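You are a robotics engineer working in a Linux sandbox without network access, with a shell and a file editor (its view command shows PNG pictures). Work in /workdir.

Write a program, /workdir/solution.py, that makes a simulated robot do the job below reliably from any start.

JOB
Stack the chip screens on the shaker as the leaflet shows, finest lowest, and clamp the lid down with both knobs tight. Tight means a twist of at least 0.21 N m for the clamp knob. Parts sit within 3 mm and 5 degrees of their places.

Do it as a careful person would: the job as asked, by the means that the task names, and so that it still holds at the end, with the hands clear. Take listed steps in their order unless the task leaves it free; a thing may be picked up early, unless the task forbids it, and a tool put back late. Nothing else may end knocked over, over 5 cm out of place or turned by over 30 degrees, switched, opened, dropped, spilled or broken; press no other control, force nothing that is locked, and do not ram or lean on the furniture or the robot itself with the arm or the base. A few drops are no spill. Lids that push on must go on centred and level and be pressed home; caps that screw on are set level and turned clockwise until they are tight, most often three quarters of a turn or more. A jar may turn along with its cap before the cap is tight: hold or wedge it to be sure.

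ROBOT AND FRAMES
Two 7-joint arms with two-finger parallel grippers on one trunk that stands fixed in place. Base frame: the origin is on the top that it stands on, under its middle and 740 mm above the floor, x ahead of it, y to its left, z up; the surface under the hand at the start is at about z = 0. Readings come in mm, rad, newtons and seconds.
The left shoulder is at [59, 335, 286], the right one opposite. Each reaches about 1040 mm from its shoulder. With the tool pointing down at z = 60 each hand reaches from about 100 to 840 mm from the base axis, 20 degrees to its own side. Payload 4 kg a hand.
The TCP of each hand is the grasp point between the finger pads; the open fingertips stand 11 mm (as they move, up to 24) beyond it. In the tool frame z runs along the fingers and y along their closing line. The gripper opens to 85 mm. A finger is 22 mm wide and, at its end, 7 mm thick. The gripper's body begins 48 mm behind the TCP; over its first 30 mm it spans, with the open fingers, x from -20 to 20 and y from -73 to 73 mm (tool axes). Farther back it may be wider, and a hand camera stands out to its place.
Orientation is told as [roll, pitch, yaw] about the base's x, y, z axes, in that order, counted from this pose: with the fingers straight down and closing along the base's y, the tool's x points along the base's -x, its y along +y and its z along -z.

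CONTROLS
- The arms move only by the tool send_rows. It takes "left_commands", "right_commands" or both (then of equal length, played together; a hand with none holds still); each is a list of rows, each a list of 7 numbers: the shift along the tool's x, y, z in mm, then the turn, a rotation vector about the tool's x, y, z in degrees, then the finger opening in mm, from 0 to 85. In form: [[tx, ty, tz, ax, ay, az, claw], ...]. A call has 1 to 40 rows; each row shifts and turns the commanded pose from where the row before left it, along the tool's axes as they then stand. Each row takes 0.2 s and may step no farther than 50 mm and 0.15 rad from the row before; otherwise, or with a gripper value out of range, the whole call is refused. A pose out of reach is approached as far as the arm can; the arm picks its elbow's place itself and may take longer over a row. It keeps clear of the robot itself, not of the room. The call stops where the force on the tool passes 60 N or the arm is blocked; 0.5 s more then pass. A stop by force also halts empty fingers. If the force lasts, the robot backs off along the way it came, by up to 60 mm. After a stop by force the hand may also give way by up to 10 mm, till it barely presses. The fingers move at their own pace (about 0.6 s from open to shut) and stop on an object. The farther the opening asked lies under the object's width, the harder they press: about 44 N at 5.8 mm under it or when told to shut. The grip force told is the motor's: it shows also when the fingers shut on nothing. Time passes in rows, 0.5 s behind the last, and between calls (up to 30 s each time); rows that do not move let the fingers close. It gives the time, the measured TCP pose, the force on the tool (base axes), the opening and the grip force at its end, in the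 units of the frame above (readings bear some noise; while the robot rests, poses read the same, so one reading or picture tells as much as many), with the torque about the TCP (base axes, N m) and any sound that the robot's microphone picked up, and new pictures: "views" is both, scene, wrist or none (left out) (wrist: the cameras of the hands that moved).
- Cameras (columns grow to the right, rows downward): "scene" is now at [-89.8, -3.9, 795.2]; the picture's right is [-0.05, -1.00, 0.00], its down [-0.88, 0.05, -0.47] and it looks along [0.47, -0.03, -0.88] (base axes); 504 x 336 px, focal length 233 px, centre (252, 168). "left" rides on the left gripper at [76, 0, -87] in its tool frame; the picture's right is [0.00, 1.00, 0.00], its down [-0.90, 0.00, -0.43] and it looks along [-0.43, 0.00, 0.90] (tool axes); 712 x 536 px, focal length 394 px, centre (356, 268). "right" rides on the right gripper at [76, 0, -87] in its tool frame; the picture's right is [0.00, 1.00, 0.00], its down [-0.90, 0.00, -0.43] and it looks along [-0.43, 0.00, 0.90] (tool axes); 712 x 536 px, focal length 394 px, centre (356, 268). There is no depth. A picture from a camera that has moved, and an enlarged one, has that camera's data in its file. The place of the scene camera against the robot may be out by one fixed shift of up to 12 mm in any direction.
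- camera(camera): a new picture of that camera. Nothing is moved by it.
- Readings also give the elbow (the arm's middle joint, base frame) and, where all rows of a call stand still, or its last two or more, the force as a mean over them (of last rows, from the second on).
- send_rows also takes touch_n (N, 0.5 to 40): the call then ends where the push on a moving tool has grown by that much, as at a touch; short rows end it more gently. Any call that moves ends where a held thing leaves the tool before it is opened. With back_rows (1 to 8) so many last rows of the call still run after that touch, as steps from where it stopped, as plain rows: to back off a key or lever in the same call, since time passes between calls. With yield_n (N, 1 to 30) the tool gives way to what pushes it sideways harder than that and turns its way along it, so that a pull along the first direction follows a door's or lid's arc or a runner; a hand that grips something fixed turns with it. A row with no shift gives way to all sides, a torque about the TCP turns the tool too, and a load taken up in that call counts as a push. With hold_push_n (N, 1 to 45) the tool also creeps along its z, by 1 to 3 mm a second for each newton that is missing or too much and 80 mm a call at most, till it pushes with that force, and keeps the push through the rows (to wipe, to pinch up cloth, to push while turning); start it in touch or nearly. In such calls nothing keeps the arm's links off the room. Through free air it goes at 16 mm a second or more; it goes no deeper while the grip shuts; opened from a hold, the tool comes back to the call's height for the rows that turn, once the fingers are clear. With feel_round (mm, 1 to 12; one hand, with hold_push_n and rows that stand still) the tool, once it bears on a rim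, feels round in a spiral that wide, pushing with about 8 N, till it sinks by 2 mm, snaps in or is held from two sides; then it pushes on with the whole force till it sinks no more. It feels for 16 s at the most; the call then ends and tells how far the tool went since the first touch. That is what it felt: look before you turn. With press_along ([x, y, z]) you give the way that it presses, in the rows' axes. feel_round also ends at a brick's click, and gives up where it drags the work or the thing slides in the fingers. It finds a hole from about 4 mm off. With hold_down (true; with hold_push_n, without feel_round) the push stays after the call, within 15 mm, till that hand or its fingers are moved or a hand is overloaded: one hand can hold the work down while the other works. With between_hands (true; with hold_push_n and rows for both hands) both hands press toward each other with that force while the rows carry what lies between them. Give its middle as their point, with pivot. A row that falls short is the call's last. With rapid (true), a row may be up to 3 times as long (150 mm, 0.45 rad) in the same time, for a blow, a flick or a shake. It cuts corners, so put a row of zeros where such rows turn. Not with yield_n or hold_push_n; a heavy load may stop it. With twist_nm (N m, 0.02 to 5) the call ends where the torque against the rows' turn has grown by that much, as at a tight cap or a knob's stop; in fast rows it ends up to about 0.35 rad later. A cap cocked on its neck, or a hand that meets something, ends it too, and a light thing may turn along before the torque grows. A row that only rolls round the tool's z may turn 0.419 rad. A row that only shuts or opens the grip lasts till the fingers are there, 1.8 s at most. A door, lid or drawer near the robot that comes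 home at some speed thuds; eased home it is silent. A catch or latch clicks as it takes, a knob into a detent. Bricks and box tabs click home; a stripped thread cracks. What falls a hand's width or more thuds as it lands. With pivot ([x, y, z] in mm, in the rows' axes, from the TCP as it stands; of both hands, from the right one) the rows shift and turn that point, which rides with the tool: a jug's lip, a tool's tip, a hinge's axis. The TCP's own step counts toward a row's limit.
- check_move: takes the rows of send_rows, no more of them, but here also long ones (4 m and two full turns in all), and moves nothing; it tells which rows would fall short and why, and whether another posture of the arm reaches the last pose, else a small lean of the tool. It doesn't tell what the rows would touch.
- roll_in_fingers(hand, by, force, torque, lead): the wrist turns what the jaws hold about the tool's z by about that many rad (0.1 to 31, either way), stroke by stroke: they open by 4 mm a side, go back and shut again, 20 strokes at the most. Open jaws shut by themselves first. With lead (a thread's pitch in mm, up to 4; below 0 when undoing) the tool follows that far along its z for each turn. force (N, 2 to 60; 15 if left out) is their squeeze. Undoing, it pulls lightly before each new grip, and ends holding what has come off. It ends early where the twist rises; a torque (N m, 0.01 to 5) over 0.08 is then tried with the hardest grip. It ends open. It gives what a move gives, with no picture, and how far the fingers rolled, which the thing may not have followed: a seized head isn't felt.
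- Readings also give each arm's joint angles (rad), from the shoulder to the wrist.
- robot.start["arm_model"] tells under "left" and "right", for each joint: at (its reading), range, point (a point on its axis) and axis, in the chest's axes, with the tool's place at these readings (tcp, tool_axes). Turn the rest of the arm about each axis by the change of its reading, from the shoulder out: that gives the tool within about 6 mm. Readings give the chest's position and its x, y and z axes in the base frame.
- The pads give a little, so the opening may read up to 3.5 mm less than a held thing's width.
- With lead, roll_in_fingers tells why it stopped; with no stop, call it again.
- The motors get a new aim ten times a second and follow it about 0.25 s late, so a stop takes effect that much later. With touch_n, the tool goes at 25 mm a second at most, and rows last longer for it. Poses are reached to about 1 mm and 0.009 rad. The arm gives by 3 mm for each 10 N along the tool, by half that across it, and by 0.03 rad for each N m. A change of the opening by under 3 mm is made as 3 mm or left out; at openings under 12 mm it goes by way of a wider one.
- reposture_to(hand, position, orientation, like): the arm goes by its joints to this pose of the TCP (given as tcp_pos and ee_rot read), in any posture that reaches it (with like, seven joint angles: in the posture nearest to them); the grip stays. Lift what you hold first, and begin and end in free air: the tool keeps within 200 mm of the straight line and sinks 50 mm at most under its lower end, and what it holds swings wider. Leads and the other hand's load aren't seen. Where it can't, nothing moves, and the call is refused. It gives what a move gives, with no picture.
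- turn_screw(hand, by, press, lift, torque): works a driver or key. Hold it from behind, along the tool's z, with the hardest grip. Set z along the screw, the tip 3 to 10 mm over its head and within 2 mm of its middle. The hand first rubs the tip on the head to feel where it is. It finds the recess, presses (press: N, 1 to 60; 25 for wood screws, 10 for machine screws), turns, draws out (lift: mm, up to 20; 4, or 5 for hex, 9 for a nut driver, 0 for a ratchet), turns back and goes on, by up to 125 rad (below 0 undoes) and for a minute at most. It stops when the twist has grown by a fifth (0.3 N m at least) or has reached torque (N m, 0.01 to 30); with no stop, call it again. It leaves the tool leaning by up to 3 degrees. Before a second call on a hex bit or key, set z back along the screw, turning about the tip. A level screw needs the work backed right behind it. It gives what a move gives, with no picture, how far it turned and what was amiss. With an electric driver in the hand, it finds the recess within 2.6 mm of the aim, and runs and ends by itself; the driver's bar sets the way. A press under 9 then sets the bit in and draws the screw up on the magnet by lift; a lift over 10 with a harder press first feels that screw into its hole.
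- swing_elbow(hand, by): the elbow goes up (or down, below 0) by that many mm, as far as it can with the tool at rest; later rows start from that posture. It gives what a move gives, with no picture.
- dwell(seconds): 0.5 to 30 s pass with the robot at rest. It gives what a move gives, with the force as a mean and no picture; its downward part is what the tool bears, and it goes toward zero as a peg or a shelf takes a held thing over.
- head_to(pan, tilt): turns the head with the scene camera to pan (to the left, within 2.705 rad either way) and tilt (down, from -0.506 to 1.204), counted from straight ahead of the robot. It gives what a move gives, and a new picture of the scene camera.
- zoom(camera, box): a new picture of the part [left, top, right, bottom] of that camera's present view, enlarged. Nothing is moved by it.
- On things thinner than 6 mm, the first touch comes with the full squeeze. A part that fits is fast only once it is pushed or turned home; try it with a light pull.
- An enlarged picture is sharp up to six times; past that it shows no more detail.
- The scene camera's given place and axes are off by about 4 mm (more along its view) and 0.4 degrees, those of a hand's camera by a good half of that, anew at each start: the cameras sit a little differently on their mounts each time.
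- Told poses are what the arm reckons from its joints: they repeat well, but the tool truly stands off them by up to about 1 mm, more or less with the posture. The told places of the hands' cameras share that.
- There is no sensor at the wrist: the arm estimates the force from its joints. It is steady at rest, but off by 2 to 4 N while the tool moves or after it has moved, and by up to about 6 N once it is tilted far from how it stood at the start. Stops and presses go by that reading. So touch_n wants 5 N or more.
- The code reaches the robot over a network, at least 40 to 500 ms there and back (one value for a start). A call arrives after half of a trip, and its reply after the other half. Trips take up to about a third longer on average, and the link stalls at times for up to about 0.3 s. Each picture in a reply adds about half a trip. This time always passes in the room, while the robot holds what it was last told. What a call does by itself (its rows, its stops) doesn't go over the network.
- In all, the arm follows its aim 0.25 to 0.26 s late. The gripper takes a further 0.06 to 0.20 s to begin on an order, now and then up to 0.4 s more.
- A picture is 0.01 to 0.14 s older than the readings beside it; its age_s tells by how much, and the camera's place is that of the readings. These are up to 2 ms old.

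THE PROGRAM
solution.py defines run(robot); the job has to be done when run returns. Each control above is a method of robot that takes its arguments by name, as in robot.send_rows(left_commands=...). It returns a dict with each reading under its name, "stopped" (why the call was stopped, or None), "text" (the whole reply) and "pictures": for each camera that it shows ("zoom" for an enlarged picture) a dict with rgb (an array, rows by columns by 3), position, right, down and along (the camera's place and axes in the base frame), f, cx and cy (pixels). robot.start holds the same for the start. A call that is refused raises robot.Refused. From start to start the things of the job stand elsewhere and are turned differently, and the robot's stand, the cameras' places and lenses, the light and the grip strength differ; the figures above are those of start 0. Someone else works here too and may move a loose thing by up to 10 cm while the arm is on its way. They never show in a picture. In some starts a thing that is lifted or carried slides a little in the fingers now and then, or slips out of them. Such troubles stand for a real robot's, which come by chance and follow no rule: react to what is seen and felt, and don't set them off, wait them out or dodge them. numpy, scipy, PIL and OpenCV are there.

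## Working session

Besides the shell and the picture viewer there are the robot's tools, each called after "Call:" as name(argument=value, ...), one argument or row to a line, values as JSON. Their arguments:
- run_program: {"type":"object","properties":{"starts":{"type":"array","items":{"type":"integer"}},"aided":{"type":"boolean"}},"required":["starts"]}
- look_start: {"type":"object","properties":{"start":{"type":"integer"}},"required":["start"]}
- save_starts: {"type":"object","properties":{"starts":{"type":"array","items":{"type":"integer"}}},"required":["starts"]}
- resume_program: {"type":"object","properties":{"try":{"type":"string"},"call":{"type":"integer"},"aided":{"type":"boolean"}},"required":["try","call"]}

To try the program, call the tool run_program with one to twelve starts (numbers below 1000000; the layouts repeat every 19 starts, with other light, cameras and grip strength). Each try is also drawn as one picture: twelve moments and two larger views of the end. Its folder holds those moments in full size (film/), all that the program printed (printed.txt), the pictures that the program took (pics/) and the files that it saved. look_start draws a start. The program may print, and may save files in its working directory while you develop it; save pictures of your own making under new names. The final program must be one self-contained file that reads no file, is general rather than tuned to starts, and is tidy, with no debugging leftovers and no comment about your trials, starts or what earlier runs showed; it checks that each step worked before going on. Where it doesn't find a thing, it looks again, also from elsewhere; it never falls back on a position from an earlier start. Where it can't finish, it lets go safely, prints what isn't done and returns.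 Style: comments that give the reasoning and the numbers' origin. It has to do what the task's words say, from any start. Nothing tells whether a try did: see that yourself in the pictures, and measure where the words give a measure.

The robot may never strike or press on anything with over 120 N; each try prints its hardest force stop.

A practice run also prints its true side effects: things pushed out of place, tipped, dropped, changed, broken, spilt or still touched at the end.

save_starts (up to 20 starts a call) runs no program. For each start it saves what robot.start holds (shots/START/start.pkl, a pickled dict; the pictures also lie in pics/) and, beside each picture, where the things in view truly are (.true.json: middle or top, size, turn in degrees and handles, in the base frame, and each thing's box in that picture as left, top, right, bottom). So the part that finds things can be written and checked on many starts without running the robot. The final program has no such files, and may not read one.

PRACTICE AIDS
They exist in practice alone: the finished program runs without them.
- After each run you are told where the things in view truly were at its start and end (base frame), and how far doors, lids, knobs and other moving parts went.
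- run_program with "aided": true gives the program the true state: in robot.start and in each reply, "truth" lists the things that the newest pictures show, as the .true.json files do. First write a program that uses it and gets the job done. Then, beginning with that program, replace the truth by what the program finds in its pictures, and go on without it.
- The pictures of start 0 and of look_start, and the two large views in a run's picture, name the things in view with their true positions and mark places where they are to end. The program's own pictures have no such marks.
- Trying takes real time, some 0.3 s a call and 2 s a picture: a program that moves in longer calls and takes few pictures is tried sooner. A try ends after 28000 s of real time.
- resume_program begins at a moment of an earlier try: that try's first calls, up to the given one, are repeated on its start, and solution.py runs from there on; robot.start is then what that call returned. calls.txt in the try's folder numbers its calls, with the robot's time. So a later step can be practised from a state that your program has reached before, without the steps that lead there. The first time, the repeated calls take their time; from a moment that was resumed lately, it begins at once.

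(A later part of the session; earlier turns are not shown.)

```bash
cd /workdir; ls; wc -l src/*; cat build.sh; cat src/1_geometry.py src/2_*.py
```

```text
__pycache__
build.sh
dev
pics
runs
shots
solution.py
src
start0
   281 src/1_geometry.py
   466 src/2_vision.py
   187 src/3_arms.py
   204 src/4_world.py
   310 src/5_planner.py
   591 src/6_job.py
  2039 total
#!/bin/bash
# build.sh [final]: join the pieces; "final" drops the DEBUG lines
cd /workdir
if [ "$1" = final ]; then cat src/[0-9]_*.py | grep -v '# DEBUG$' > solution.py; else cat src/[0-9]_*.py $1 > solution.py; fi
python3 -m py_compile solution.py && wc -l solution.py
"""Stack the chip screens on the shaker as the leaflet shows, and clamp the lid down.

The leaflet's order: catch pan; blue, green, yellow and red screen (finest first, size
labels to the front); lid; clamp bar; two washers; two knobs.

The hand cameras find every part by its colour and fit its outline.  The right hand,
whose camera is first calibrated on the shaker, does all the fitting together.  A part
that it cannot take in a useful grip is first put down on a free spot, by either hand.
Each part is measured on the table, in the fingers and in its place.

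Units are mm, rad, N and s; a pose is a 4 x 4 matrix in the base frame.
"""
import copy
import functools
import itertools
import math
from dataclasses import dataclass, field

import cv2
import numpy as np
from scipy.optimize import least_squares
from scipy.spatial.distance import cdist
from scipy.spatial.transform import Rotation

QUARTER = math.pi / 2
TURN = 2 * math.pi


class Setback(Exception):
    """A step did not work; it may be tried again."""


class GiveUp(Exception):
    """The job cannot be finished."""


# ---------------------------------------------------------------- poses

TOOL_DOWN = np.diag([-1.0, 1.0, -1.0])   # the tool's axes at roll = pitch = yaw = 0


def rotation(vector):
    return cv2.Rodrigues(np.array(vector, float))[0]


def rotation_vector(matrix):
    return cv2.Rodrigues(np.array(matrix[:3, :3]))[0][:, 0]


def pose(origin=(0, 0, 0), yaw=0.0, axes=None):
    out = np.eye(4)
    out[:3, :3] = rotation([0, 0, yaw]) if axes is None else axes
    out[:3, 3] = origin
    return out


def told_pose(origin, axes):
    """A pose from three axes as the robot tells them, rounded and so not quite square."""
    return pose(origin, axes=Rotation.from_matrix(np.transpose(axes)).as_matrix())


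def tool_pose(origin, yaw, lean=0.0):
    """Fingers down and camera looking toward yaw; lean tips the tool about its closing line."""
    return pose(origin, axes=rotation([0, 0, yaw]) @ rotation([0, lean, 0]) @ TOOL_DOWN)


def inverse(frame):
    return pose(-frame[:3, :3].T @ frame[:3, 3], axes=frame[:3, :3].T)


def carried(frame, points):
    return np.asarray(points, float) @ frame[:3, :3].T + frame[:3, 3]


def shifted(frame, shift):
    return pose(frame[:3, 3] + shift, axes=frame[:3, :3])


def raised(frame, by):
    return shifted(frame, (0, 0, by))


def at_height(frame, z):
    return raised(frame, z - frame[2, 3])


def heading(frame):
    """The yaw of a part or a tool, told by its y axis."""
    return math.atan2(-frame[0, 1], frame[1, 1])


def tilt(frame):
    return math.acos(np.clip(frame[2, 2], -1, 1))


def apart(a, b):
    """The distance of two poses, seen from above."""
    return math.dist(a[:2, 3], b[:2, 3])


def mismatch(a, b):
    """The distance and the angle between two poses."""
    return math.dist(a[:3, 3], b[:3, 3]), np.linalg.norm(rotation_vector(inverse(a) @ b))


def alike(a, b, distance, angle):
    return np.all(np.less(mismatch(a, b), (distance, angle)))


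def in_steps(path, pace, turn_pace=0.14):
    """The poses after a path's first, filled in so that no step is longer than the paces."""
    poses = []
    for start, end in zip(path, path[1:]):
        shift, turn = end[:3, 3] - start[:3, 3], rotation_vector(inverse(start) @ end)
        count = math.ceil(max(np.linalg.norm(shift) / pace, np.linalg.norm(turn) / turn_pace))
        poses += [pose(start[:3, 3] + shift * k / count, axes=start[:3, :3] @ rotation(turn * k / count))
                  for k in range(1, count + 1)]
    return poses or [path[-1]]


def wrapped(angle, period=TURN):
    return (angle + period / 2) % period - period / 2


def ramp(value, zero, one):
    return np.clip((value - zero) / (one - zero), 0, 1)


def circle(radius, z, count=48):
    angle = np.arange(count) * TURN / count
    return np.stack([radius * np.cos(angle), radius * np.sin(angle), np.full(count, z)], 1)


def block(xs, ys, zs):
    return np.array(list(itertools.product(xs, ys, zs)), float)


def rounded(half_x, half_y, corner, z):
    """A rectangle with rounded corners."""
    arc = circle(corner, z, 24)[:7] + (half_x - corner, half_y - corner, 0)
    return np.vstack([arc * (x, y, 1) for x in (-1, 1) for y in (-1, 1)])


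def hexagon(flats, corner, z):
    """A hexagon with rounded corners and two flats square to y."""
    middle = np.repeat(np.arange(6), 5) * TURN / 6
    normal = middle + np.tile(np.linspace(-1, 1, 5), 6) * TURN / 12
    reach = (flats / 2 - corner) / math.cos(TURN / 12)
    return np.stack([reach * np.cos(middle) + corner * np.cos(normal),
                     reach * np.sin(middle) + corner * np.sin(normal), np.full(30, z)], 1)


# ---------------------------------------------------------------- the parts
# Sizes are measured from calibrated close-ups.  A part's frame lies in the middle of its
# underside with z up; a screen's label faces its -x, and the bar lies along its y.

@dataclass(frozen=True)
class Grasp:
    width: float          # of what comes between the pads
    height: float         # of the TCP over the part's underside; the tips are 24 mm lower
    yaws: tuple           # of the tool, in degrees
    offsets: tuple = (0,)  # of the TCP from the part's middle, along the closing line
    slides: tuple = (0,)   # across the closing line; these serve only in tight corners

    @property
    def opening(self):
        """For the approach: 10 mm to spare on either side."""
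        return self.width + 20


@dataclass(frozen=True, eq=False)
class Kind:
    name: str
    colour: str
    radius: float         # of the footprint
    height: float
    outline: np.ndarray   # points whose convex hull is the silhouette
    solids: tuple         # lower and upper corners, as (radius, z) or as (x, y, z)
    grasp: Grasp = None
    count: int = 1
    round: bool = True
    labelled: bool = False
    holes: tuple = ()     # outlines of holes in its top


ROD_Y, ROD_TOP = 82.0, 244.0
PITCH = 1.25              # of the M8 rods
SKIRT = 8.0               # pan, screens and lid nest this deep in the rim below
ANY_YAW = tuple(range(0, 360, 15))


def tray(height):
    return np.vstack([circle(56, 0, 72), circle(60, SKIRT, 72), circle(60, height, 72)])


# At 120 mm the pan and the screens are too wide for the jaws, so they go by their wall.
TRAY_SOLIDS = (((56, 0), (60, 36)), ((0, 0), (60, 9)))
BY_WALL = Grasp(4, 40, ANY_YAW, (-58.2, 58.2))
PAN = Kind("catch pan", "grey", 60, 36, tray(36), TRAY_SOLIDS, BY_WALL)
SCREENS = [Kind(colour + " screen", colour, 60, 36, tray(36), TRAY_SOLIDS, BY_WALL, labelled=True)
           for colour in ("blue", "green", "yellow", "red")]
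LID = Kind("lid", "black", 60, 30, tray(30), (((0, 0), (60, 30)),), Grasp(26, 38, ANY_YAW))
BAR = Kind("clamp bar", "metal", 99, 12, block((-13, 13), np.linspace(-98, 98, 15), (0, 12)),
           (((-13, -98, 0), (13, 98, 12)),), Grasp(26, 26, (90, 270), slides=(0, -55, 55)), round=False,
           holes=tuple(circle(4.8, 12) + (0, y, 0) for y in (-ROD_Y, ROD_Y)))
WASHER = Kind("washer", "orange", 12, 6, np.vstack([circle(12, 0.2), circle(12, 5.9)]),
              (((0, 0), (12, 6)),), Grasp(24, 24.8, ANY_YAW), count=2)
KNOB = Kind("knob", "black", 17, 20,
            np.vstack([circle(11, 0, 24), hexagon(31.2, 7, 7), hexagon(31.2, 7, 18.5), hexagon(29, 6, 20)]),
            (((0, 0), (18, 20)),), Grasp(33, 32, tuple(range(0, 360, 60))), count=2, round=False)
KINDS = [PAN, *SCREENS, LID, BAR, WASHER, KNOB]

# The shaker's frame lies on the table under the seat ring; its label faces -x.
DECK = 40.0               # the top of its base
SEAT_RING = np.vstack([circle(64, DECK, 72), circle(64, DECK + 8, 72)])
BOLTS = [np.vstack([circle(4.8, DECK + 2, 18), circle(4.8, DECK + 4, 18)]) + (x, y, 0)
         for x in (-60, 60) for y in (-90, 90)]
ROD_TIPS = [circle(4, ROD_TOP - 1, 24) + (0, y, 0) for y in (-ROD_Y, ROD_Y)]
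SHAKER = Kind("shaker", "teal", 130, DECK,
              np.vstack([rounded(75, 105, 8, 8), rounded(75, 105, 8, 32), rounded(70, 100, 5, DECK)]),
              (((-75, -105, 0), (75, 105, DECK + 4)), ((0, 0), (64, DECK + 8)),
               *(((-4, y - 4, 0), (4, y + 4, ROD_TOP)) for y in (-ROD_Y, ROD_Y))), round=False)

# The leaflet leans back on an easel; its frame lies in the middle of the sheet's foot.
# Its solids are 6 mm too large all round, since its pose is known less well.
SHEET_RUN, SHEET_HEIGHT, SHEET_HALF, EASEL_DEPTH = 146.0, 265.0, 210.0, 193.0
LEAFLET = Kind("leaflet", "paper", SHEET_HALF, SHEET_HEIGHT,
               np.vstack([block([0], (-SHEET_HALF, SHEET_HALF), [0]),
                          block([SHEET_RUN], (-SHEET_HALF, SHEET_HALF), [SHEET_HEIGHT])]),
               tuple(((SHEET_RUN * k / 24 - 4, -SHEET_HALF - 6, 0),
                      (EASEL_DEPTH, SHEET_HALF + 6, SHEET_HEIGHT * (k + 1) / 24 + 6)) for k in range(24)),
               round=False)

# The places in the leaflet's order, as kind, y and z in the shaker's frame.  Each tray
# raises the stack by its height less the skirt; the bar lies on the lid's boss.
LID_Z = DECK + 5 * (PAN.height - SKIRT)
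BAR_Z = LID_Z + LID.height
WASHER_Z = BAR_Z + BAR.height
KNOB_Z = WASHER_Z + WASHER.height
PLACES = ([(kind, 0, DECK + k * (PAN.height - SKIRT)) for k, kind in enumerate([PAN, *SCREENS, LID])]
          + [(BAR, 0, BAR_Z)] + [(WASHER, y, WASHER_Z) for y in (-ROD_Y, ROD_Y)]
          + [(KNOB, y, KNOB_Z) for y in (-ROD_Y, ROD_Y)])


# ---------------------------------------------------------------- the robot's bulk
# Spheres are rows of x, y, z and radius.

CAMERA = np.array([76.0, 0.0, -87.0])   # in the tool's frame
WRIST = 310.0                           # from the TCP back to the wrist's pivot


def fingertip(opening):
    """How far the tips stand beyond the TCP: they swing on 57 mm links, 11 (open) to 24."""
    return math.sqrt(57.0 ** 2 - (opening / 2 - 5) ** 2) - 32.7


def gripper_spheres(opening):
    """The fingers with their links, and the housing, in the tool's frame."""
    gap, tip = opening / 2, fingertip(opening)
    knuckle = np.array([gap + 19, tip - 52])
    link = np.array([55 + opening / 12, -63 - opening * 0.28])
    side = [(x, gap + 4, tip - 4, 4) for x in (-7, 0, 7)] + [(0, 22, -70, 24)]
    for x in (-6, 6):
        side += [(x, gap + 7, tip - back, 7) for back in (13, 24, 35)]
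        side += [(x, *(knuckle + share * (link - knuckle)), 14) for share in (0, 0.5, 1)]
        side += [(x, gap / 2 + 8, tip / 2 - 58, 14)]
    return np.vstack([side, np.multiply(side, (1, -1, 1, 1))])


WRIST_SPHERES = np.array(
    [(-42, 0, -100, 22), (0, 0, -WRIST, 55)] + [(0, 0, -z, 41) for z in range(110, 290, 35)]
    + [(82, 0, -102, 26), (55, 0, -112, 12)]                 # the camera and its strut
    + [(55, y, -152, 24) for y in (-28, 0, 28)], float)      # the module behind it

# The trunk's foot, plate and pole, and the columns under the shoulders, in the base frame.
STAND_SOLIDS = (((0, 0), (52, 130)), ((-80, -45, 80), (62, 45, 125)), ((0, 0), (32, 900)))
COLUMN_SOLIDS = (((0, 0), (50, 345)),)


def placed_spheres(frame, spheres):
    return np.column_stack([carried(frame, spheres[:, :3]), spheres[:, 3]])


# ---------------------------------------------------------------- pictures

CELL = 2.0                                    # of the maps seen from above
MAP_ORIGIN, MAP_SHAPE = (-100.0, -950.0), (450, 900)   # rows run along x, columns along y
MAP_TO_BASE = np.array([[0, CELL, MAP_ORIGIN[0]], [CELL, 0, MAP_ORIGIN[1]], [0, 0, 1]])


def table_tint(chroma, lightness, guess):
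    """The table's chroma and lightness in a picture: the mode near a guess, or the commonest."""
    lit = lightness > math.log(60)
    chroma, lightness = chroma[lit], lightness[lit]
    if guess is None:
        counts, cools, greens = np.histogram2d(*chroma.T, bins=(40, 20),
                                               range=((-0.75, 0.05), (-0.2, 0.2)))
        counts = cv2.GaussianBlur(counts, (0, 0), 1)
        # The leaflet and the wall may fill as much of the picture, but both are cooler.
        peaks = np.argwhere((counts == cv2.dilate(counts, np.ones((5, 5))))
                            & (counts > 0.4 * counts.max()))
        guess = np.array([cools[peaks[0, 0]], greens[peaks[0, 1]]]) + 0.01
    tint = guess
    for width in (0.07, 0.06, 0.05, 0.04, 0.04):
        near = np.linalg.norm(chroma - tint, axis=1) < width
        if near.sum() < 100:
            return guess, float(np.percentile(lightness, 75)) if len(lightness) else 5.0
        tint = np.median(chroma[near], 0)
    return tint, float(np.percentile(lightness[near], 60))


@dataclass
class Lens:
    """How a hand's camera differs from what the robot tells of it."""
    mount: np.ndarray = field(default_factory=pose)   # in the told camera's frame
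    doubt: float = 3.0                                # how far its place may be out, mm
    tint: np.ndarray = None                           # of the table in its last picture


class Picture:
    """A hand camera's picture, with its colours told apart relative to the table's.

    Ratios of the channels, as differences of logarithms, stay the same in shadow, and
    taking the table's away removes the camera's colour cast and exposure.
    """

    def __init__(self, data, lens):
        self.told = told_pose(data["position"], [data["right"], data["down"], data["along"]])
        self.use(lens)
        self.focal = data["f"]
        self.centre = np.array([data["cx"], data["cy"]]) - 0.5   # pixel middles are whole
        self.rgb = cv2.GaussianBlur(np.asarray(data["rgb"], np.float32), (0, 0), 0.8)
        red, green, blue = cv2.split(np.log(self.rgb + 4))
        chroma = np.dstack([blue - red, green - (red + blue) / 2])
        lightness = (red + green + blue) / 3
        self.tint, level = table_tint(chroma[::4, ::4], lightness[::4, ::4], lens.tint)
        self.cool, self.green = cv2.split((chroma - self.tint).astype(np.float32))
        self.light = lightness - np.float32(level)
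        self.clear = np.ones(self.light.shape, np.float32)   # 0 where the robot is in the way
        self.classes = {}

    def use(self, lens):
        self.frame, self.doubt = self.told @ lens.mount, lens.doubt

    def colour(self, name):
        """How well each pixel fits a colour, 0 to 1."""
        if name not in self.classes:
            self.classes[name] = self._classify(name).astype(np.float32)
        return self.classes[name]

    def _classify(self, name):
        cool, green, light = self.cool, self.green, self.light
< truncated lines 375-498 >
...lur = 1 + 1.5 * ramp(carried(inverse(where), self.spots)[:, 2] / kind.height, 0.8, 0.3)

    def equations(self, about):
        """A row for each edge found: how it moves along its normal with a small shift and turn
        of the part about a frame (6 numbers), its offset, its blur and the window's width."""
        outward = np.sum(self.normals * (self.pixels - self.picture.centre), 1)
        pull = np.column_stack([self.normals * self.picture.focal, -outward]) / self.depth[:, None]
        pull = pull @ self.picture.frame[:3, :3].T @ about[:3, :3]
        turning = np.cross(carried(inverse(about), self.spots), pull)
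        return np.column_stack([pull, turning, self.offsets, self.blur, np.full(len(pull), self.window)])[self.found]


@dataclass
class Fit:
    pose: np.ndarray
    support: float      # the share of the outline in clear view that has an edge right on it
    in_view: float      # the share of the outline that is in clear view
    on_table: float     # the share of that with bare table just outside
    error: float        # of the edges, mm
    scale: float        # pixels to the mm

    @property
    def merit(self):
        return self.support - self.error / 3


def fit_outline(pictures, kind, start, freedom, about=None, reach=10.0):
    """Move a pose until the part's silhouette lies on the pictures' edges.

    freedom: how far the pose may be off along and about the axes of the frame `about`
    (the part's own if None).  reach: how far off the outline may lie at first, mm.
    Of several pictures the second best judges the result: one may be hidden, or agree by chance.
    """
    about = start if about is None else about
    freedom, change, now = np.array(freedom, float), np.zeros(6), start
    for share in (1, 0.8, 0.6, 0.4, 0.25, 0.15, 0, 0):
        rows = np.vstack([Edges(picture, kind, now, share * reach).equations(about @ pose(change[:3]))
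                          for picture in pictures])
        if len(rows) < 8:
            break
        slopes, (offsets, blur, window), step = rows[:, :6] * freedom, rows[:, 6:].T, np.zeros(6)
        for tolerance in np.outer((1, 0.5, 0.25, 0.2), window):
            # Neighbouring edges err alike, so some 10 of them count as one of 0.3 pixels.
            weighted = slopes.T / (blur * (1 + ((offsets - slopes @ step) / tolerance) ** 2)) ** 2
            step = np.linalg.solve(weighted @ slopes + np.eye(6),
                                   weighted @ offsets - change / np.maximum(freedom, 1e-9))
        change = change + step * freedom
        now = about @ pose(change[:3], axes=rotation(change[3:])) @ inverse(about) @ start
    fits = [judge(picture, kind, now) for picture in pictures]
    return sorted(fits, key=lambda fit: fit.support * min(fit.in_view, 0.6))[-2:][0]


def best_fit(pictures, kind, start, freedom, about=None, reach=10.0):
    """As fit_outline, but a knob's six corners are tried in three positions."""
    return max((fit_outline(pictures, kind, start @ pose(yaw=turn), freedom, about, reach)
                for turn in ((-0.35, 0, 0.35) if kind is KNOB else (0,))), key=lambda fit: fit.merit)


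def judge(picture, kind, where):
    edges = Edges(picture, kind, where, 3.0)
    misfit = np.abs(edges.offsets) / edges.blur
    close = edges.found & edges.clear & (misfit < max(1.2, 0.7 * edges.scale))
    beside = edges.pixels + edges.normals * (4 + edges.scale)
    outside = picture.at(picture.colour("table"), beside[None])[0][edges.clear & edges.outer]
    error = math.sqrt(np.mean(misfit[close] ** 2)) / edges.scale if close.any() else 9.0
    return Fit(where, close.sum() / max(edges.clear.sum(), 1), edges.clear.mean(),
               outside.sum() / max(len(outside), 1), error, edges.scale)


def fit_lying(picture, kind, start, reach=8.0):
    """Fit a thing that lies flat: its place and, if its outline shows that, its yaw."""
    # It may also seem to lie a little nearer or farther, by the camera's own error.
    freedom = (30, 30, picture.doubt, 0, 0, 0 if kind.round else 0.4)
    fit = best_fit([picture], kind, pose(start[:3, 3], heading(start)), freedom, reach=reach)
    # Slide it along the line of sight back to its floor.
    sight = carried(fit.pose, (0, 0, kind.height)) - picture.frame[:3, 3]
    fit.pose = shifted(fit.pose, sight * (start[2, 3] - fit.pose[2, 3]) / min(sight[2], -50))
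    return fit


# ---------------------------------------------------------------- finding things

def stencils(kind, yaw):
    """Weights, seen from above, for where a thing's colour should be and where it should not."""
    half = int((kind.radius + 40) / CELL)
    rows, columns = np.mgrid[-half:half + 1, -half:half + 1] * CELL
    x = rows * math.cos(yaw) + columns * math.sin(yaw)
    y = np.abs(columns * math.cos(yaw) - rows * math.sin(yaw))
    if kind is LEAFLET:
        inside = (x > 3) & (x < 30) & (y < SHEET_HALF - 4)
        outside = ((x > -18) & (x < -3) & (y < SHEET_HALF)
                   | (x > 0) & (x < 30) & (y > SHEET_HALF + 10) & (y < SHEET_HALF + 40))
    elif kind in (BAR, SHAKER):
        beyond = np.maximum(np.abs(x) - kind.outline[:, 0].max(), y - kind.outline[:, 1].max())
        inside, outside = (beyond < -3) & (beyond > -20), (beyond > 6) & (beyond < 16)
    else:
        beyond = np.hypot(x, y) - kind.radius
        depth = 5 if kind.labelled else 7 if kind is WASHER else kind.radius
        inside, outside = (beyond < -0.5) & (beyond > -depth), (beyond > 3) & (beyond < 9)
    return [(part / part.sum()).astype(np.float32) for part in (inside, outside)]


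def rough_poses(picture, kind, floor, least):
    """Level poses at this height where a thing's stencil scores at least so much, of 1."""
    signed = (picture.colour(kind.colour) - 0.5) * picture.clear
    top = picture.from_above(signed, floor + (0 if kind is LEAFLET else kind.outline[:, 2].max()))
    # Just outside a thing, either the plane of its top or that of its foot shows the ground.
    around = np.minimum(top, picture.from_above(signed, floor))
    occupied = np.argwhere(top > 0.2)
    if len(occupied) < 10:
        return
    low = np.maximum(occupied.min(0) - 30, 0)
    window = tuple(slice(a, b) for a, b in zip(low, occupied.max(0) + 30))
    yaws = {BAR: range(-90, 90, 10), SHAKER: range(-45, 46, 9), LEAFLET: range(-12, 13, 3)}
    yaws = np.radians(yaws.get(kind, [0]))
    scores = np.array([sum(sign * cv2.filter2D(image[window], -1, weights, borderType=cv2.BORDER_CONSTANT)
                           for sign, image, weights in zip((1, -1), (top, around), stencils(kind, yaw)))
                       for yaw in yaws])
    best = scores.max(0)
    for _ in range(kind.count + 3):
        row, column = np.unravel_index(best.argmax(), best.shape)
        if best[row, column] < least:
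            return
        cv2.circle(best, (int(column), int(row)), int(min(kind.radius, 60) / CELL), -1, -1)
        place = MAP_ORIGIN + CELL * (low + (row, column))
        yield pose((*place, floor), yaws[scores[:, row, column].argmax()])


def detect(picture, kind):
    """All things of a kind that lie flat on the table, best first."""
    fits = []
    for guess in rough_poses(picture, kind, 0, 0.38):
        fit = fit_lying(picture, kind, guess)
        if believable(picture, kind, fit) and all(apart(fit.pose, other.pose) > 15 for other in fits):
            fits.append(fit)
    return sorted(fits, key=lambda fit: -fit.support * fit.in_view)


def attitudes(kind):
    """Turns of a fallen part: none, or leaning on something; a small one may also tip over."""
    tilts = {0.25: 4, **({QUARTER: 12} if kind.count > 1 else {}), **({math.pi: 1} if kind is KNOB else {})}
    return [np.eye(3)] + [rotation(axis) for angle, count in tilts.items() for axis in circle(angle, 0, count)]


def fit_fallen(pictures, kind, guesses, possible):
    """The pose of a part that may lie on anything and any way up, or None."""
    def agreement(guess):
        inside = carried(guess, kind.outline * (0.95, 0.95, 1))
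        return sum(picture.on(picture.colour(kind.colour), inside).mean() for picture in pictures)

    chosen, fits, middle = [], [], pose((0, 0, kind.height / 2))
    for guess in sorted(filter(possible, guesses), key=agreement, reverse=True):
        if len(chosen) < 4 and all(mismatch(guess, other)[0] > 15 for other in chosen):
            chosen.append(guess)
    for guess, axes in itertools.product(chosen, attitudes(kind)):
        start = guess @ middle @ pose(axes=axes) @ inverse(middle)
        freedom = (20, 20, 20, 0.25, 0.25, 0 if kind.round else 0.25)
        fit = best_fit(pictures, kind, start, freedom, start @ middle, 12)
        if fit.support > 0.6 and fit.in_view > 0.45 and possible(fit.pose):
            fits.append(fit)
    # Other things being equal, it is more likely to stand upright.
    return max(fits, key=lambda fit: fit.merit - 0.05 * min(tilt(fit.pose), 1)).pose if fits else None


def believable(picture, kind, fit):
    if kind is LEAFLET:
        return fit.support > 0.4 and fit.in_view > 0.25 and fit.on_table > 0.25
    # A bit of a larger thing's edge can pass for a small one, but not with table all round.
    support, in_view, on_table = (0.7, 0.8, 0.55) if kind.count > 1 else (0.6, 0.55, 0.35)
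    if fit.support < support or fit.in_view < in_view or fit.on_table < on_table:
        return False
    if kind in (PAN, LID):
        # Both are colourless and of a size, but the lid is far darker.
        inside = carried(fit.pose, np.vstack([circle(25, 15), circle(40, 15)]))
        light = picture.on(picture.light, inside)[picture.on(picture.clear, inside) > 0.99]
        return len(light) > 10 and (np.median(light) < -0.85) == (kind is LID)
    return True


def mesh_turn(picture, where):
    """By how much a screen's wires are turned against its pose (+-45 degrees), or None."""
    grid = np.mgrid[-46:46:0.4, -46:46:0.4].transpose(1, 2, 0)
    spots = np.dstack([grid, np.full(grid.shape[:2], 7.0)])
    eye = carried(inverse(where), picture.frame[:3, 3])
    at_rim = spots + (eye - spots) * (36 - 7) / (eye[2] - 7)
    pixels = picture.project(carried(where, spots))[0]
    usable = ((np.linalg.norm(grid, axis=2) < 45) & (np.linalg.norm(at_rim[..., :2], axis=2) < 54)
              & (picture.at(picture.clear, pixels) > 0.99))
    usable = cv2.erode(usable.astype(np.uint8), np.ones((7, 7))) > 0
    if usable.mean() < 0.1:
        return None
    image = picture.at(picture.light, pixels)
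    image = (image - cv2.GaussianBlur(image, (0, 0), 8)) * cv2.GaussianBlur(usable * 1.0, (0, 0), 2) * usable
    # The wires make a cross in the spectrum; fourfold angles bring its four arms together.
    power = np.abs(np.fft.fft2(image, (512, 512))) ** 2
    along, across = np.meshgrid(*[np.fft.fftfreq(512, 0.4)] * 2, indexing="ij")
    band = (np.hypot(along, across) > 1 / 22) & (np.hypot(along, across) < 1 / 3)
    weight = power[band] ** 2
    mean = np.sum(weight * np.exp(4j * np.arctan2(across, along)[band])) / weight.sum()
    return np.angle(mean) / 4 if abs(mean) > 0.6 else None


def shows_label(side, camera, focal):
    """Whether a label on a pose's -x would show from there: not edge on, and 6 pixels high."""
    sight = carried(inverse(side), camera) - (-60, 0, 22)
    return 15 * focal * -sight[0] / (sight @ sight) >= 6 and -sight[0] > 0.25 * np.linalg.norm(sight)


def label_signs(picture, kind, where):
    """For each quarter turn from the pose's -x: the label is there (1), is not (-1), unseen (0)."""
    angle, z = (a.ravel() for a in np.meshgrid(np.linspace(-0.24, 0.24, 15), np.linspace(18, 26, 5)))
    patch = np.stack([-60 * np.cos(angle), 60 * np.sin(angle), z], 1)
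    signs = []
    for quarter in range(4):
        side = where @ pose(yaw=quarter * QUARTER)
        spots = carried(side, patch)
        if (not shows_label(side, picture.frame[:3, 3], picture.focal)
                or picture.on(picture.clear, spots).mean() < 0.8):
            signs.append(0)
            continue
        # Whatever hides the wall also hides the band under the label's place.
        below = carried(side, patch * (1, 1, 0) + (0, 0, 10.5))
        plain, band = (picture.on(picture.colour(kind.colour), p).mean() for p in (spots, below))
        signs.append(-1 if plain > 0.85 else 1 if plain < 0.35 and band > 0.4 else 0)
    return np.array(signs)


# ---------------------------------------------------------------- calibration

def calibrate(pictures, shaker):
    """Fit a camera's mount and the shaker's pose to pictures of it from several sides.

    Gives the lens, the shaker's pose and the edges' median misfit in pixels.
    """
    # What each unknown may be off by: the mount's shift and turn, the shaker's x, y and yaw.
    spread = np.array([3, 3, 3, 0.006, 0.006, 0.006, 10, 10, 0.05])

    def apply(unknowns):
        change = unknowns * spread
        lens = Lens(pose(change[:3], axes=rotation(change[3:6])), doubt=0.5)
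        for picture in pictures:
            picture.use(lens)
        return lens, shaker @ pose((*change[6:8], 0), change[8])

    def misfits(unknowns, sightings):
        frame = apply(unknowns)[1]
        return np.concatenate([np.sum((picture.project(carried(frame, spots))[0] - edges) * normals, 1)
                               for picture, spots, edges, normals in sightings])

    # The large seat ring first; once it fits, the bolts and the rods' tips are near enough.
    ring, bolts = [(SEAT_RING, "black")], [(bolt, "bare") for bolt in BOLTS]
    unknowns = np.zeros(len(spread))
    for reach, marks, tips in [(10, ring, False), (6, ring, False), (3, ring + bolts, False),
                               (2, ring + bolts, True), (1, ring + bolts, True), (0.5, ring + bolts, True)]:
        frame, sightings = apply(unknowns)[1], []
        for picture in pictures:
            # Only from right above does a rod's tip show as a plain disc.
            above = [(tip, "bare") for tip in ROD_TIPS
                     if tips and apart(picture.frame, frame @ pose(tip.mean(0))) < 8]
            for outline, colour in marks + above:
                spots, pixels, normals = silhouette(picture, carried(frame, outline))
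                window = max(2.5, round(reach * picture.focal / picture.project(spots)[1].mean()))
                offsets, found, _ = find_edges(picture, colour, pixels, normals, window)
                if found.mean() > (0.3 if outline is SEAT_RING else 0.8):
                    sightings.append((picture, carried(inverse(frame), spots)[found],
                                      (pixels + normals * offsets[:, None])[found], normals[found]))
        if len(sightings) < len(pictures):
            raise Setback("the shaker's seat ring does not show")
        unknowns = least_squares(lambda guess: np.append(np.arcsinh(misfits(guess, sightings) * 2) / 2, guess),
                                 unknowns).x
    misfit = np.median(np.abs(misfits(unknowns, sightings)))
    return *apply(unknowns), misfit
```

```bash
cd /workdir; sed -n 88,222p src/2_vision.py
```

```text
            return np.maximum(neutral * ramp(light, -0.3, -0.5), very_dark)
        darkest = {"grey": -1.1, "metal": -0.9, "paper": -0.15}[name]
        return neutral * ramp(light, darkest - 0.3, darkest + 0.1)

    def project(self, points):
        """Pixels and depths of base-frame points."""
        local = (points - self.frame[:3, 3]) @ self.frame[:3, :3]
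        depth = np.maximum(local[..., 2], 5.0)
        return self.centre + self.focal * local[..., :2] / depth[..., None], depth

    def at(self, image, pixels):
        """Values at a two-dimensional array of pixels; 0 outside the picture."""
        pixels = np.clip(pixels, -9, 9000).astype(np.float32)
        return cv2.remap(image, pixels[..., 0], pixels[..., 1], cv2.INTER_LINEAR)

    def on(self, image, points):
        return self.at(image, self.project(points)[0][None])[0]

    def hide(self, spheres):
        """Mark what these spheres (rows of x, y, z, radius) cover as not to be seen."""
        for *centre, radius in spheres:
            sight = np.array(centre) - self.frame[:3, 3]
            distance = np.linalg.norm(sight)
            if sight @ self.frame[:3, 2] < 0.3 * distance or distance < radius + 5:
                continue
            across = np.linalg.svd(sight[None])[2][1:]
            rim = centre + circle(radius / math.sqrt(1 - (radius / distance) ** 2), 0, 14)[:, :2] @ across
            cv2.fillConvexPoly(self.clear, self.project(rim)[0].clip(-4e3, 4e3).astype(np.int32), 0)

    def from_above(self, image, z):
        """The picture as a map of the level plane at height z."""
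        axes, origin = self.frame[:3, :3], self.frame[:3, 3]
        lens = np.array([[self.focal, 0, self.centre[0]], [0, self.focal, self.centre[1]], [0, 0, 1]])
        plane = axes.T @ np.array([[1, 0, -origin[0]], [0, 1, -origin[1]], [0, 0, z - origin[2]]])
        # Rays flatter than 20 degrees show the table too coarsely, or not at all.
        rows, columns = np.ogrid[:MAP_SHAPE[0], :MAP_SHAPE[1]]
        x, y = MAP_ORIGIN[0] + CELL * rows - origin[0], MAP_ORIGIN[1] + CELL * columns - origin[1]
        steep = x ** 2 + y ** 2 < (2.7 * (origin[2] - z)) ** 2
        ahead = x * plane[2, 0] + y * plane[2, 1] + axes[2, 2] * (z - origin[2]) > 0
        return (steep & ahead) * cv2.warpPerspective(
            image, lens @ plane @ MAP_TO_BASE, MAP_SHAPE[::-1],
            flags=cv2.INTER_LINEAR | cv2.WARP_INVERSE_MAP)


# ---------------------------------------------------------------- fitting outlines

def silhouette(picture, points):
    """Points spread along the outline of a convex body, their pixels and outward normals."""
    pixels = picture.project(points)[0]
    order = cv2.convexHull(pixels.astype(np.float32), returnPoints=False)[:, 0]
    after = np.roll(order, -1)
    sides = pixels[after] - pixels[order]
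    lengths = np.linalg.norm(sides, axis=1) + 1e-9
    ends = np.cumsum(lengths)
    count = int(np.clip(ends[-1] / 3, 16, 240))
    along = (np.arange(count) + 0.5) * ends[-1] / count
    side = np.searchsorted(ends, along)
    share = 1 - (ends[side] - along) / lengths[side]
    spots = points[order[side]] + share[:, None] * (points[after[side]] - points[order[side]])
    seen = picture.project(spots)[0]
    normals = sides[side, ::-1] * (1, -1) / lengths[side, None]
    normals *= np.sign(np.sum(normals * (seen - seen.mean(0))))
    return spots, seen, normals


def find_edges(picture, colour, pixels, normals, reach):
    """Look along each normal for the step out of the colour (with None, for any step).

    The colour tells which step is meant, the plain contrast tells just where it lies.
    Gives the offsets in pixels, where one was found, and where the view was clear.
    """
    steps = np.arange(-reach - 2.5, reach + 2.6, 0.5)
    lines = pixels[:, None] + steps[None, :, None] * normals[:, None]
    rgb = picture.at(picture.rgb, lines)
    clear = picture.at(picture.clear, lines) > 0.99
    contrast = np.linalg.norm(rgb[:, 6:-4] - rgb[:, 4:-6], axis=2)
    leaves = 1.0 * clear[:, :-10] * clear[:, 10:]
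    if colour:
        member = picture.at(picture.colour(colour), lines)
        leaves *= np.clip(member[:, :-10] - member[:, 10:], 0, 1)
    steps = steps[5:-5]
    score = np.sqrt(contrast) * leaves * (1 - 0.3 * np.abs(steps) / reach)
    row, best = np.arange(len(pixels))[:, None], score.argmax(1)[:, None]
    found = (leaves[row, best] > 0.3) & (contrast[row, best] > (4 if colour else 9))
    close = np.clip(best + np.arange(-3, 4), 1, len(steps) - 2)
    peak = close[row, contrast[row, close].argmax(1)[:, None]]
    before, here, after = (contrast[row, peak + k] for k in (-1, 0, 1))
    between = np.clip((before - after) / np.minimum(before - 2 * here + after, -1e-6) / 2, -1, 1)
    middle = clear.shape[1] // 2
    return (steps[peak] + between / 2)[:, 0], found[:, 0], clear[:, middle - 5] & clear[:, middle + 5]


class Edges:
    """What a picture shows along the outlines of a part at a given pose."""

    def __init__(self, picture, kind, where, reach):
        """reach: how far to look to either side, in mm (2.5 pixels at the least)."""
        lines = [silhouette(picture, carried(where, points)) for points in (kind.outline, *kind.holes)]
        self.spots, self.pixels, self.normals = map(np.concatenate, zip(*lines))
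        self.picture, self.depth = picture, picture.project(self.spots)[1]
        self.scale = picture.focal / np.median(self.depth)   # pixels to the mm
        self.window = max(2.5, round(reach * self.scale))
        colours = [kind.colour] + [None] * len(kind.holes)
        seen = [find_edges(picture, colour, *line[1:], self.window) for colour, line in zip(colours, lines)]
        self.offsets, self.found, self.clear = map(np.concatenate, zip(*seen))
        self.outer = np.arange(len(self.spots)) < len(lines[0][0])
        # Edges at a part's top are crisp; those at its foot are blurred by its shadow.
        self.blur = 1 + 1.5 * ramp(carried(inverse(where), self.spots)[:, 2] / kind.height, 0.8, 0.3)

    def equations(self, about):
        """A row for each edge found: how it moves along its normal with a small shift and turn
        of the part about a frame (6 numbers), its offset, its blur and the window's width."""
        outward = np.sum(self.normals * (self.pixels - self.picture.centre), 1)
        pull = np.column_stack([self.normals * self.picture.focal, -outward]) / self.depth[:, None]
        pull = pull @ self.picture.frame[:3, :3].T @ about[:3, :3]
        turning = np.cross(carried(inverse(about), self.spots), pull)
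        return np.column_stack([pull, turning, self.offsets, self.blur, np.full(len(pull), self.window)])[self.found]


@dataclass
class Fit:
    pose: np.ndarray
    support: float      # the share of the outline in clear view that has an edge right on it
    in_view: float      # the share of the outline that is in clear view
    on_table: float     # the share of that with bare table just outside
    error: float        # of the edges, mm
    scale: float        # pixels to the mm

    @property
    def merit(self):
        return self.support - self.error / 3


def fit_outline(pictures, kind, start, freedom, about=None, reach=10.0):
    """Move a pose until the part's silhouette lies on the pictures' edges.
```

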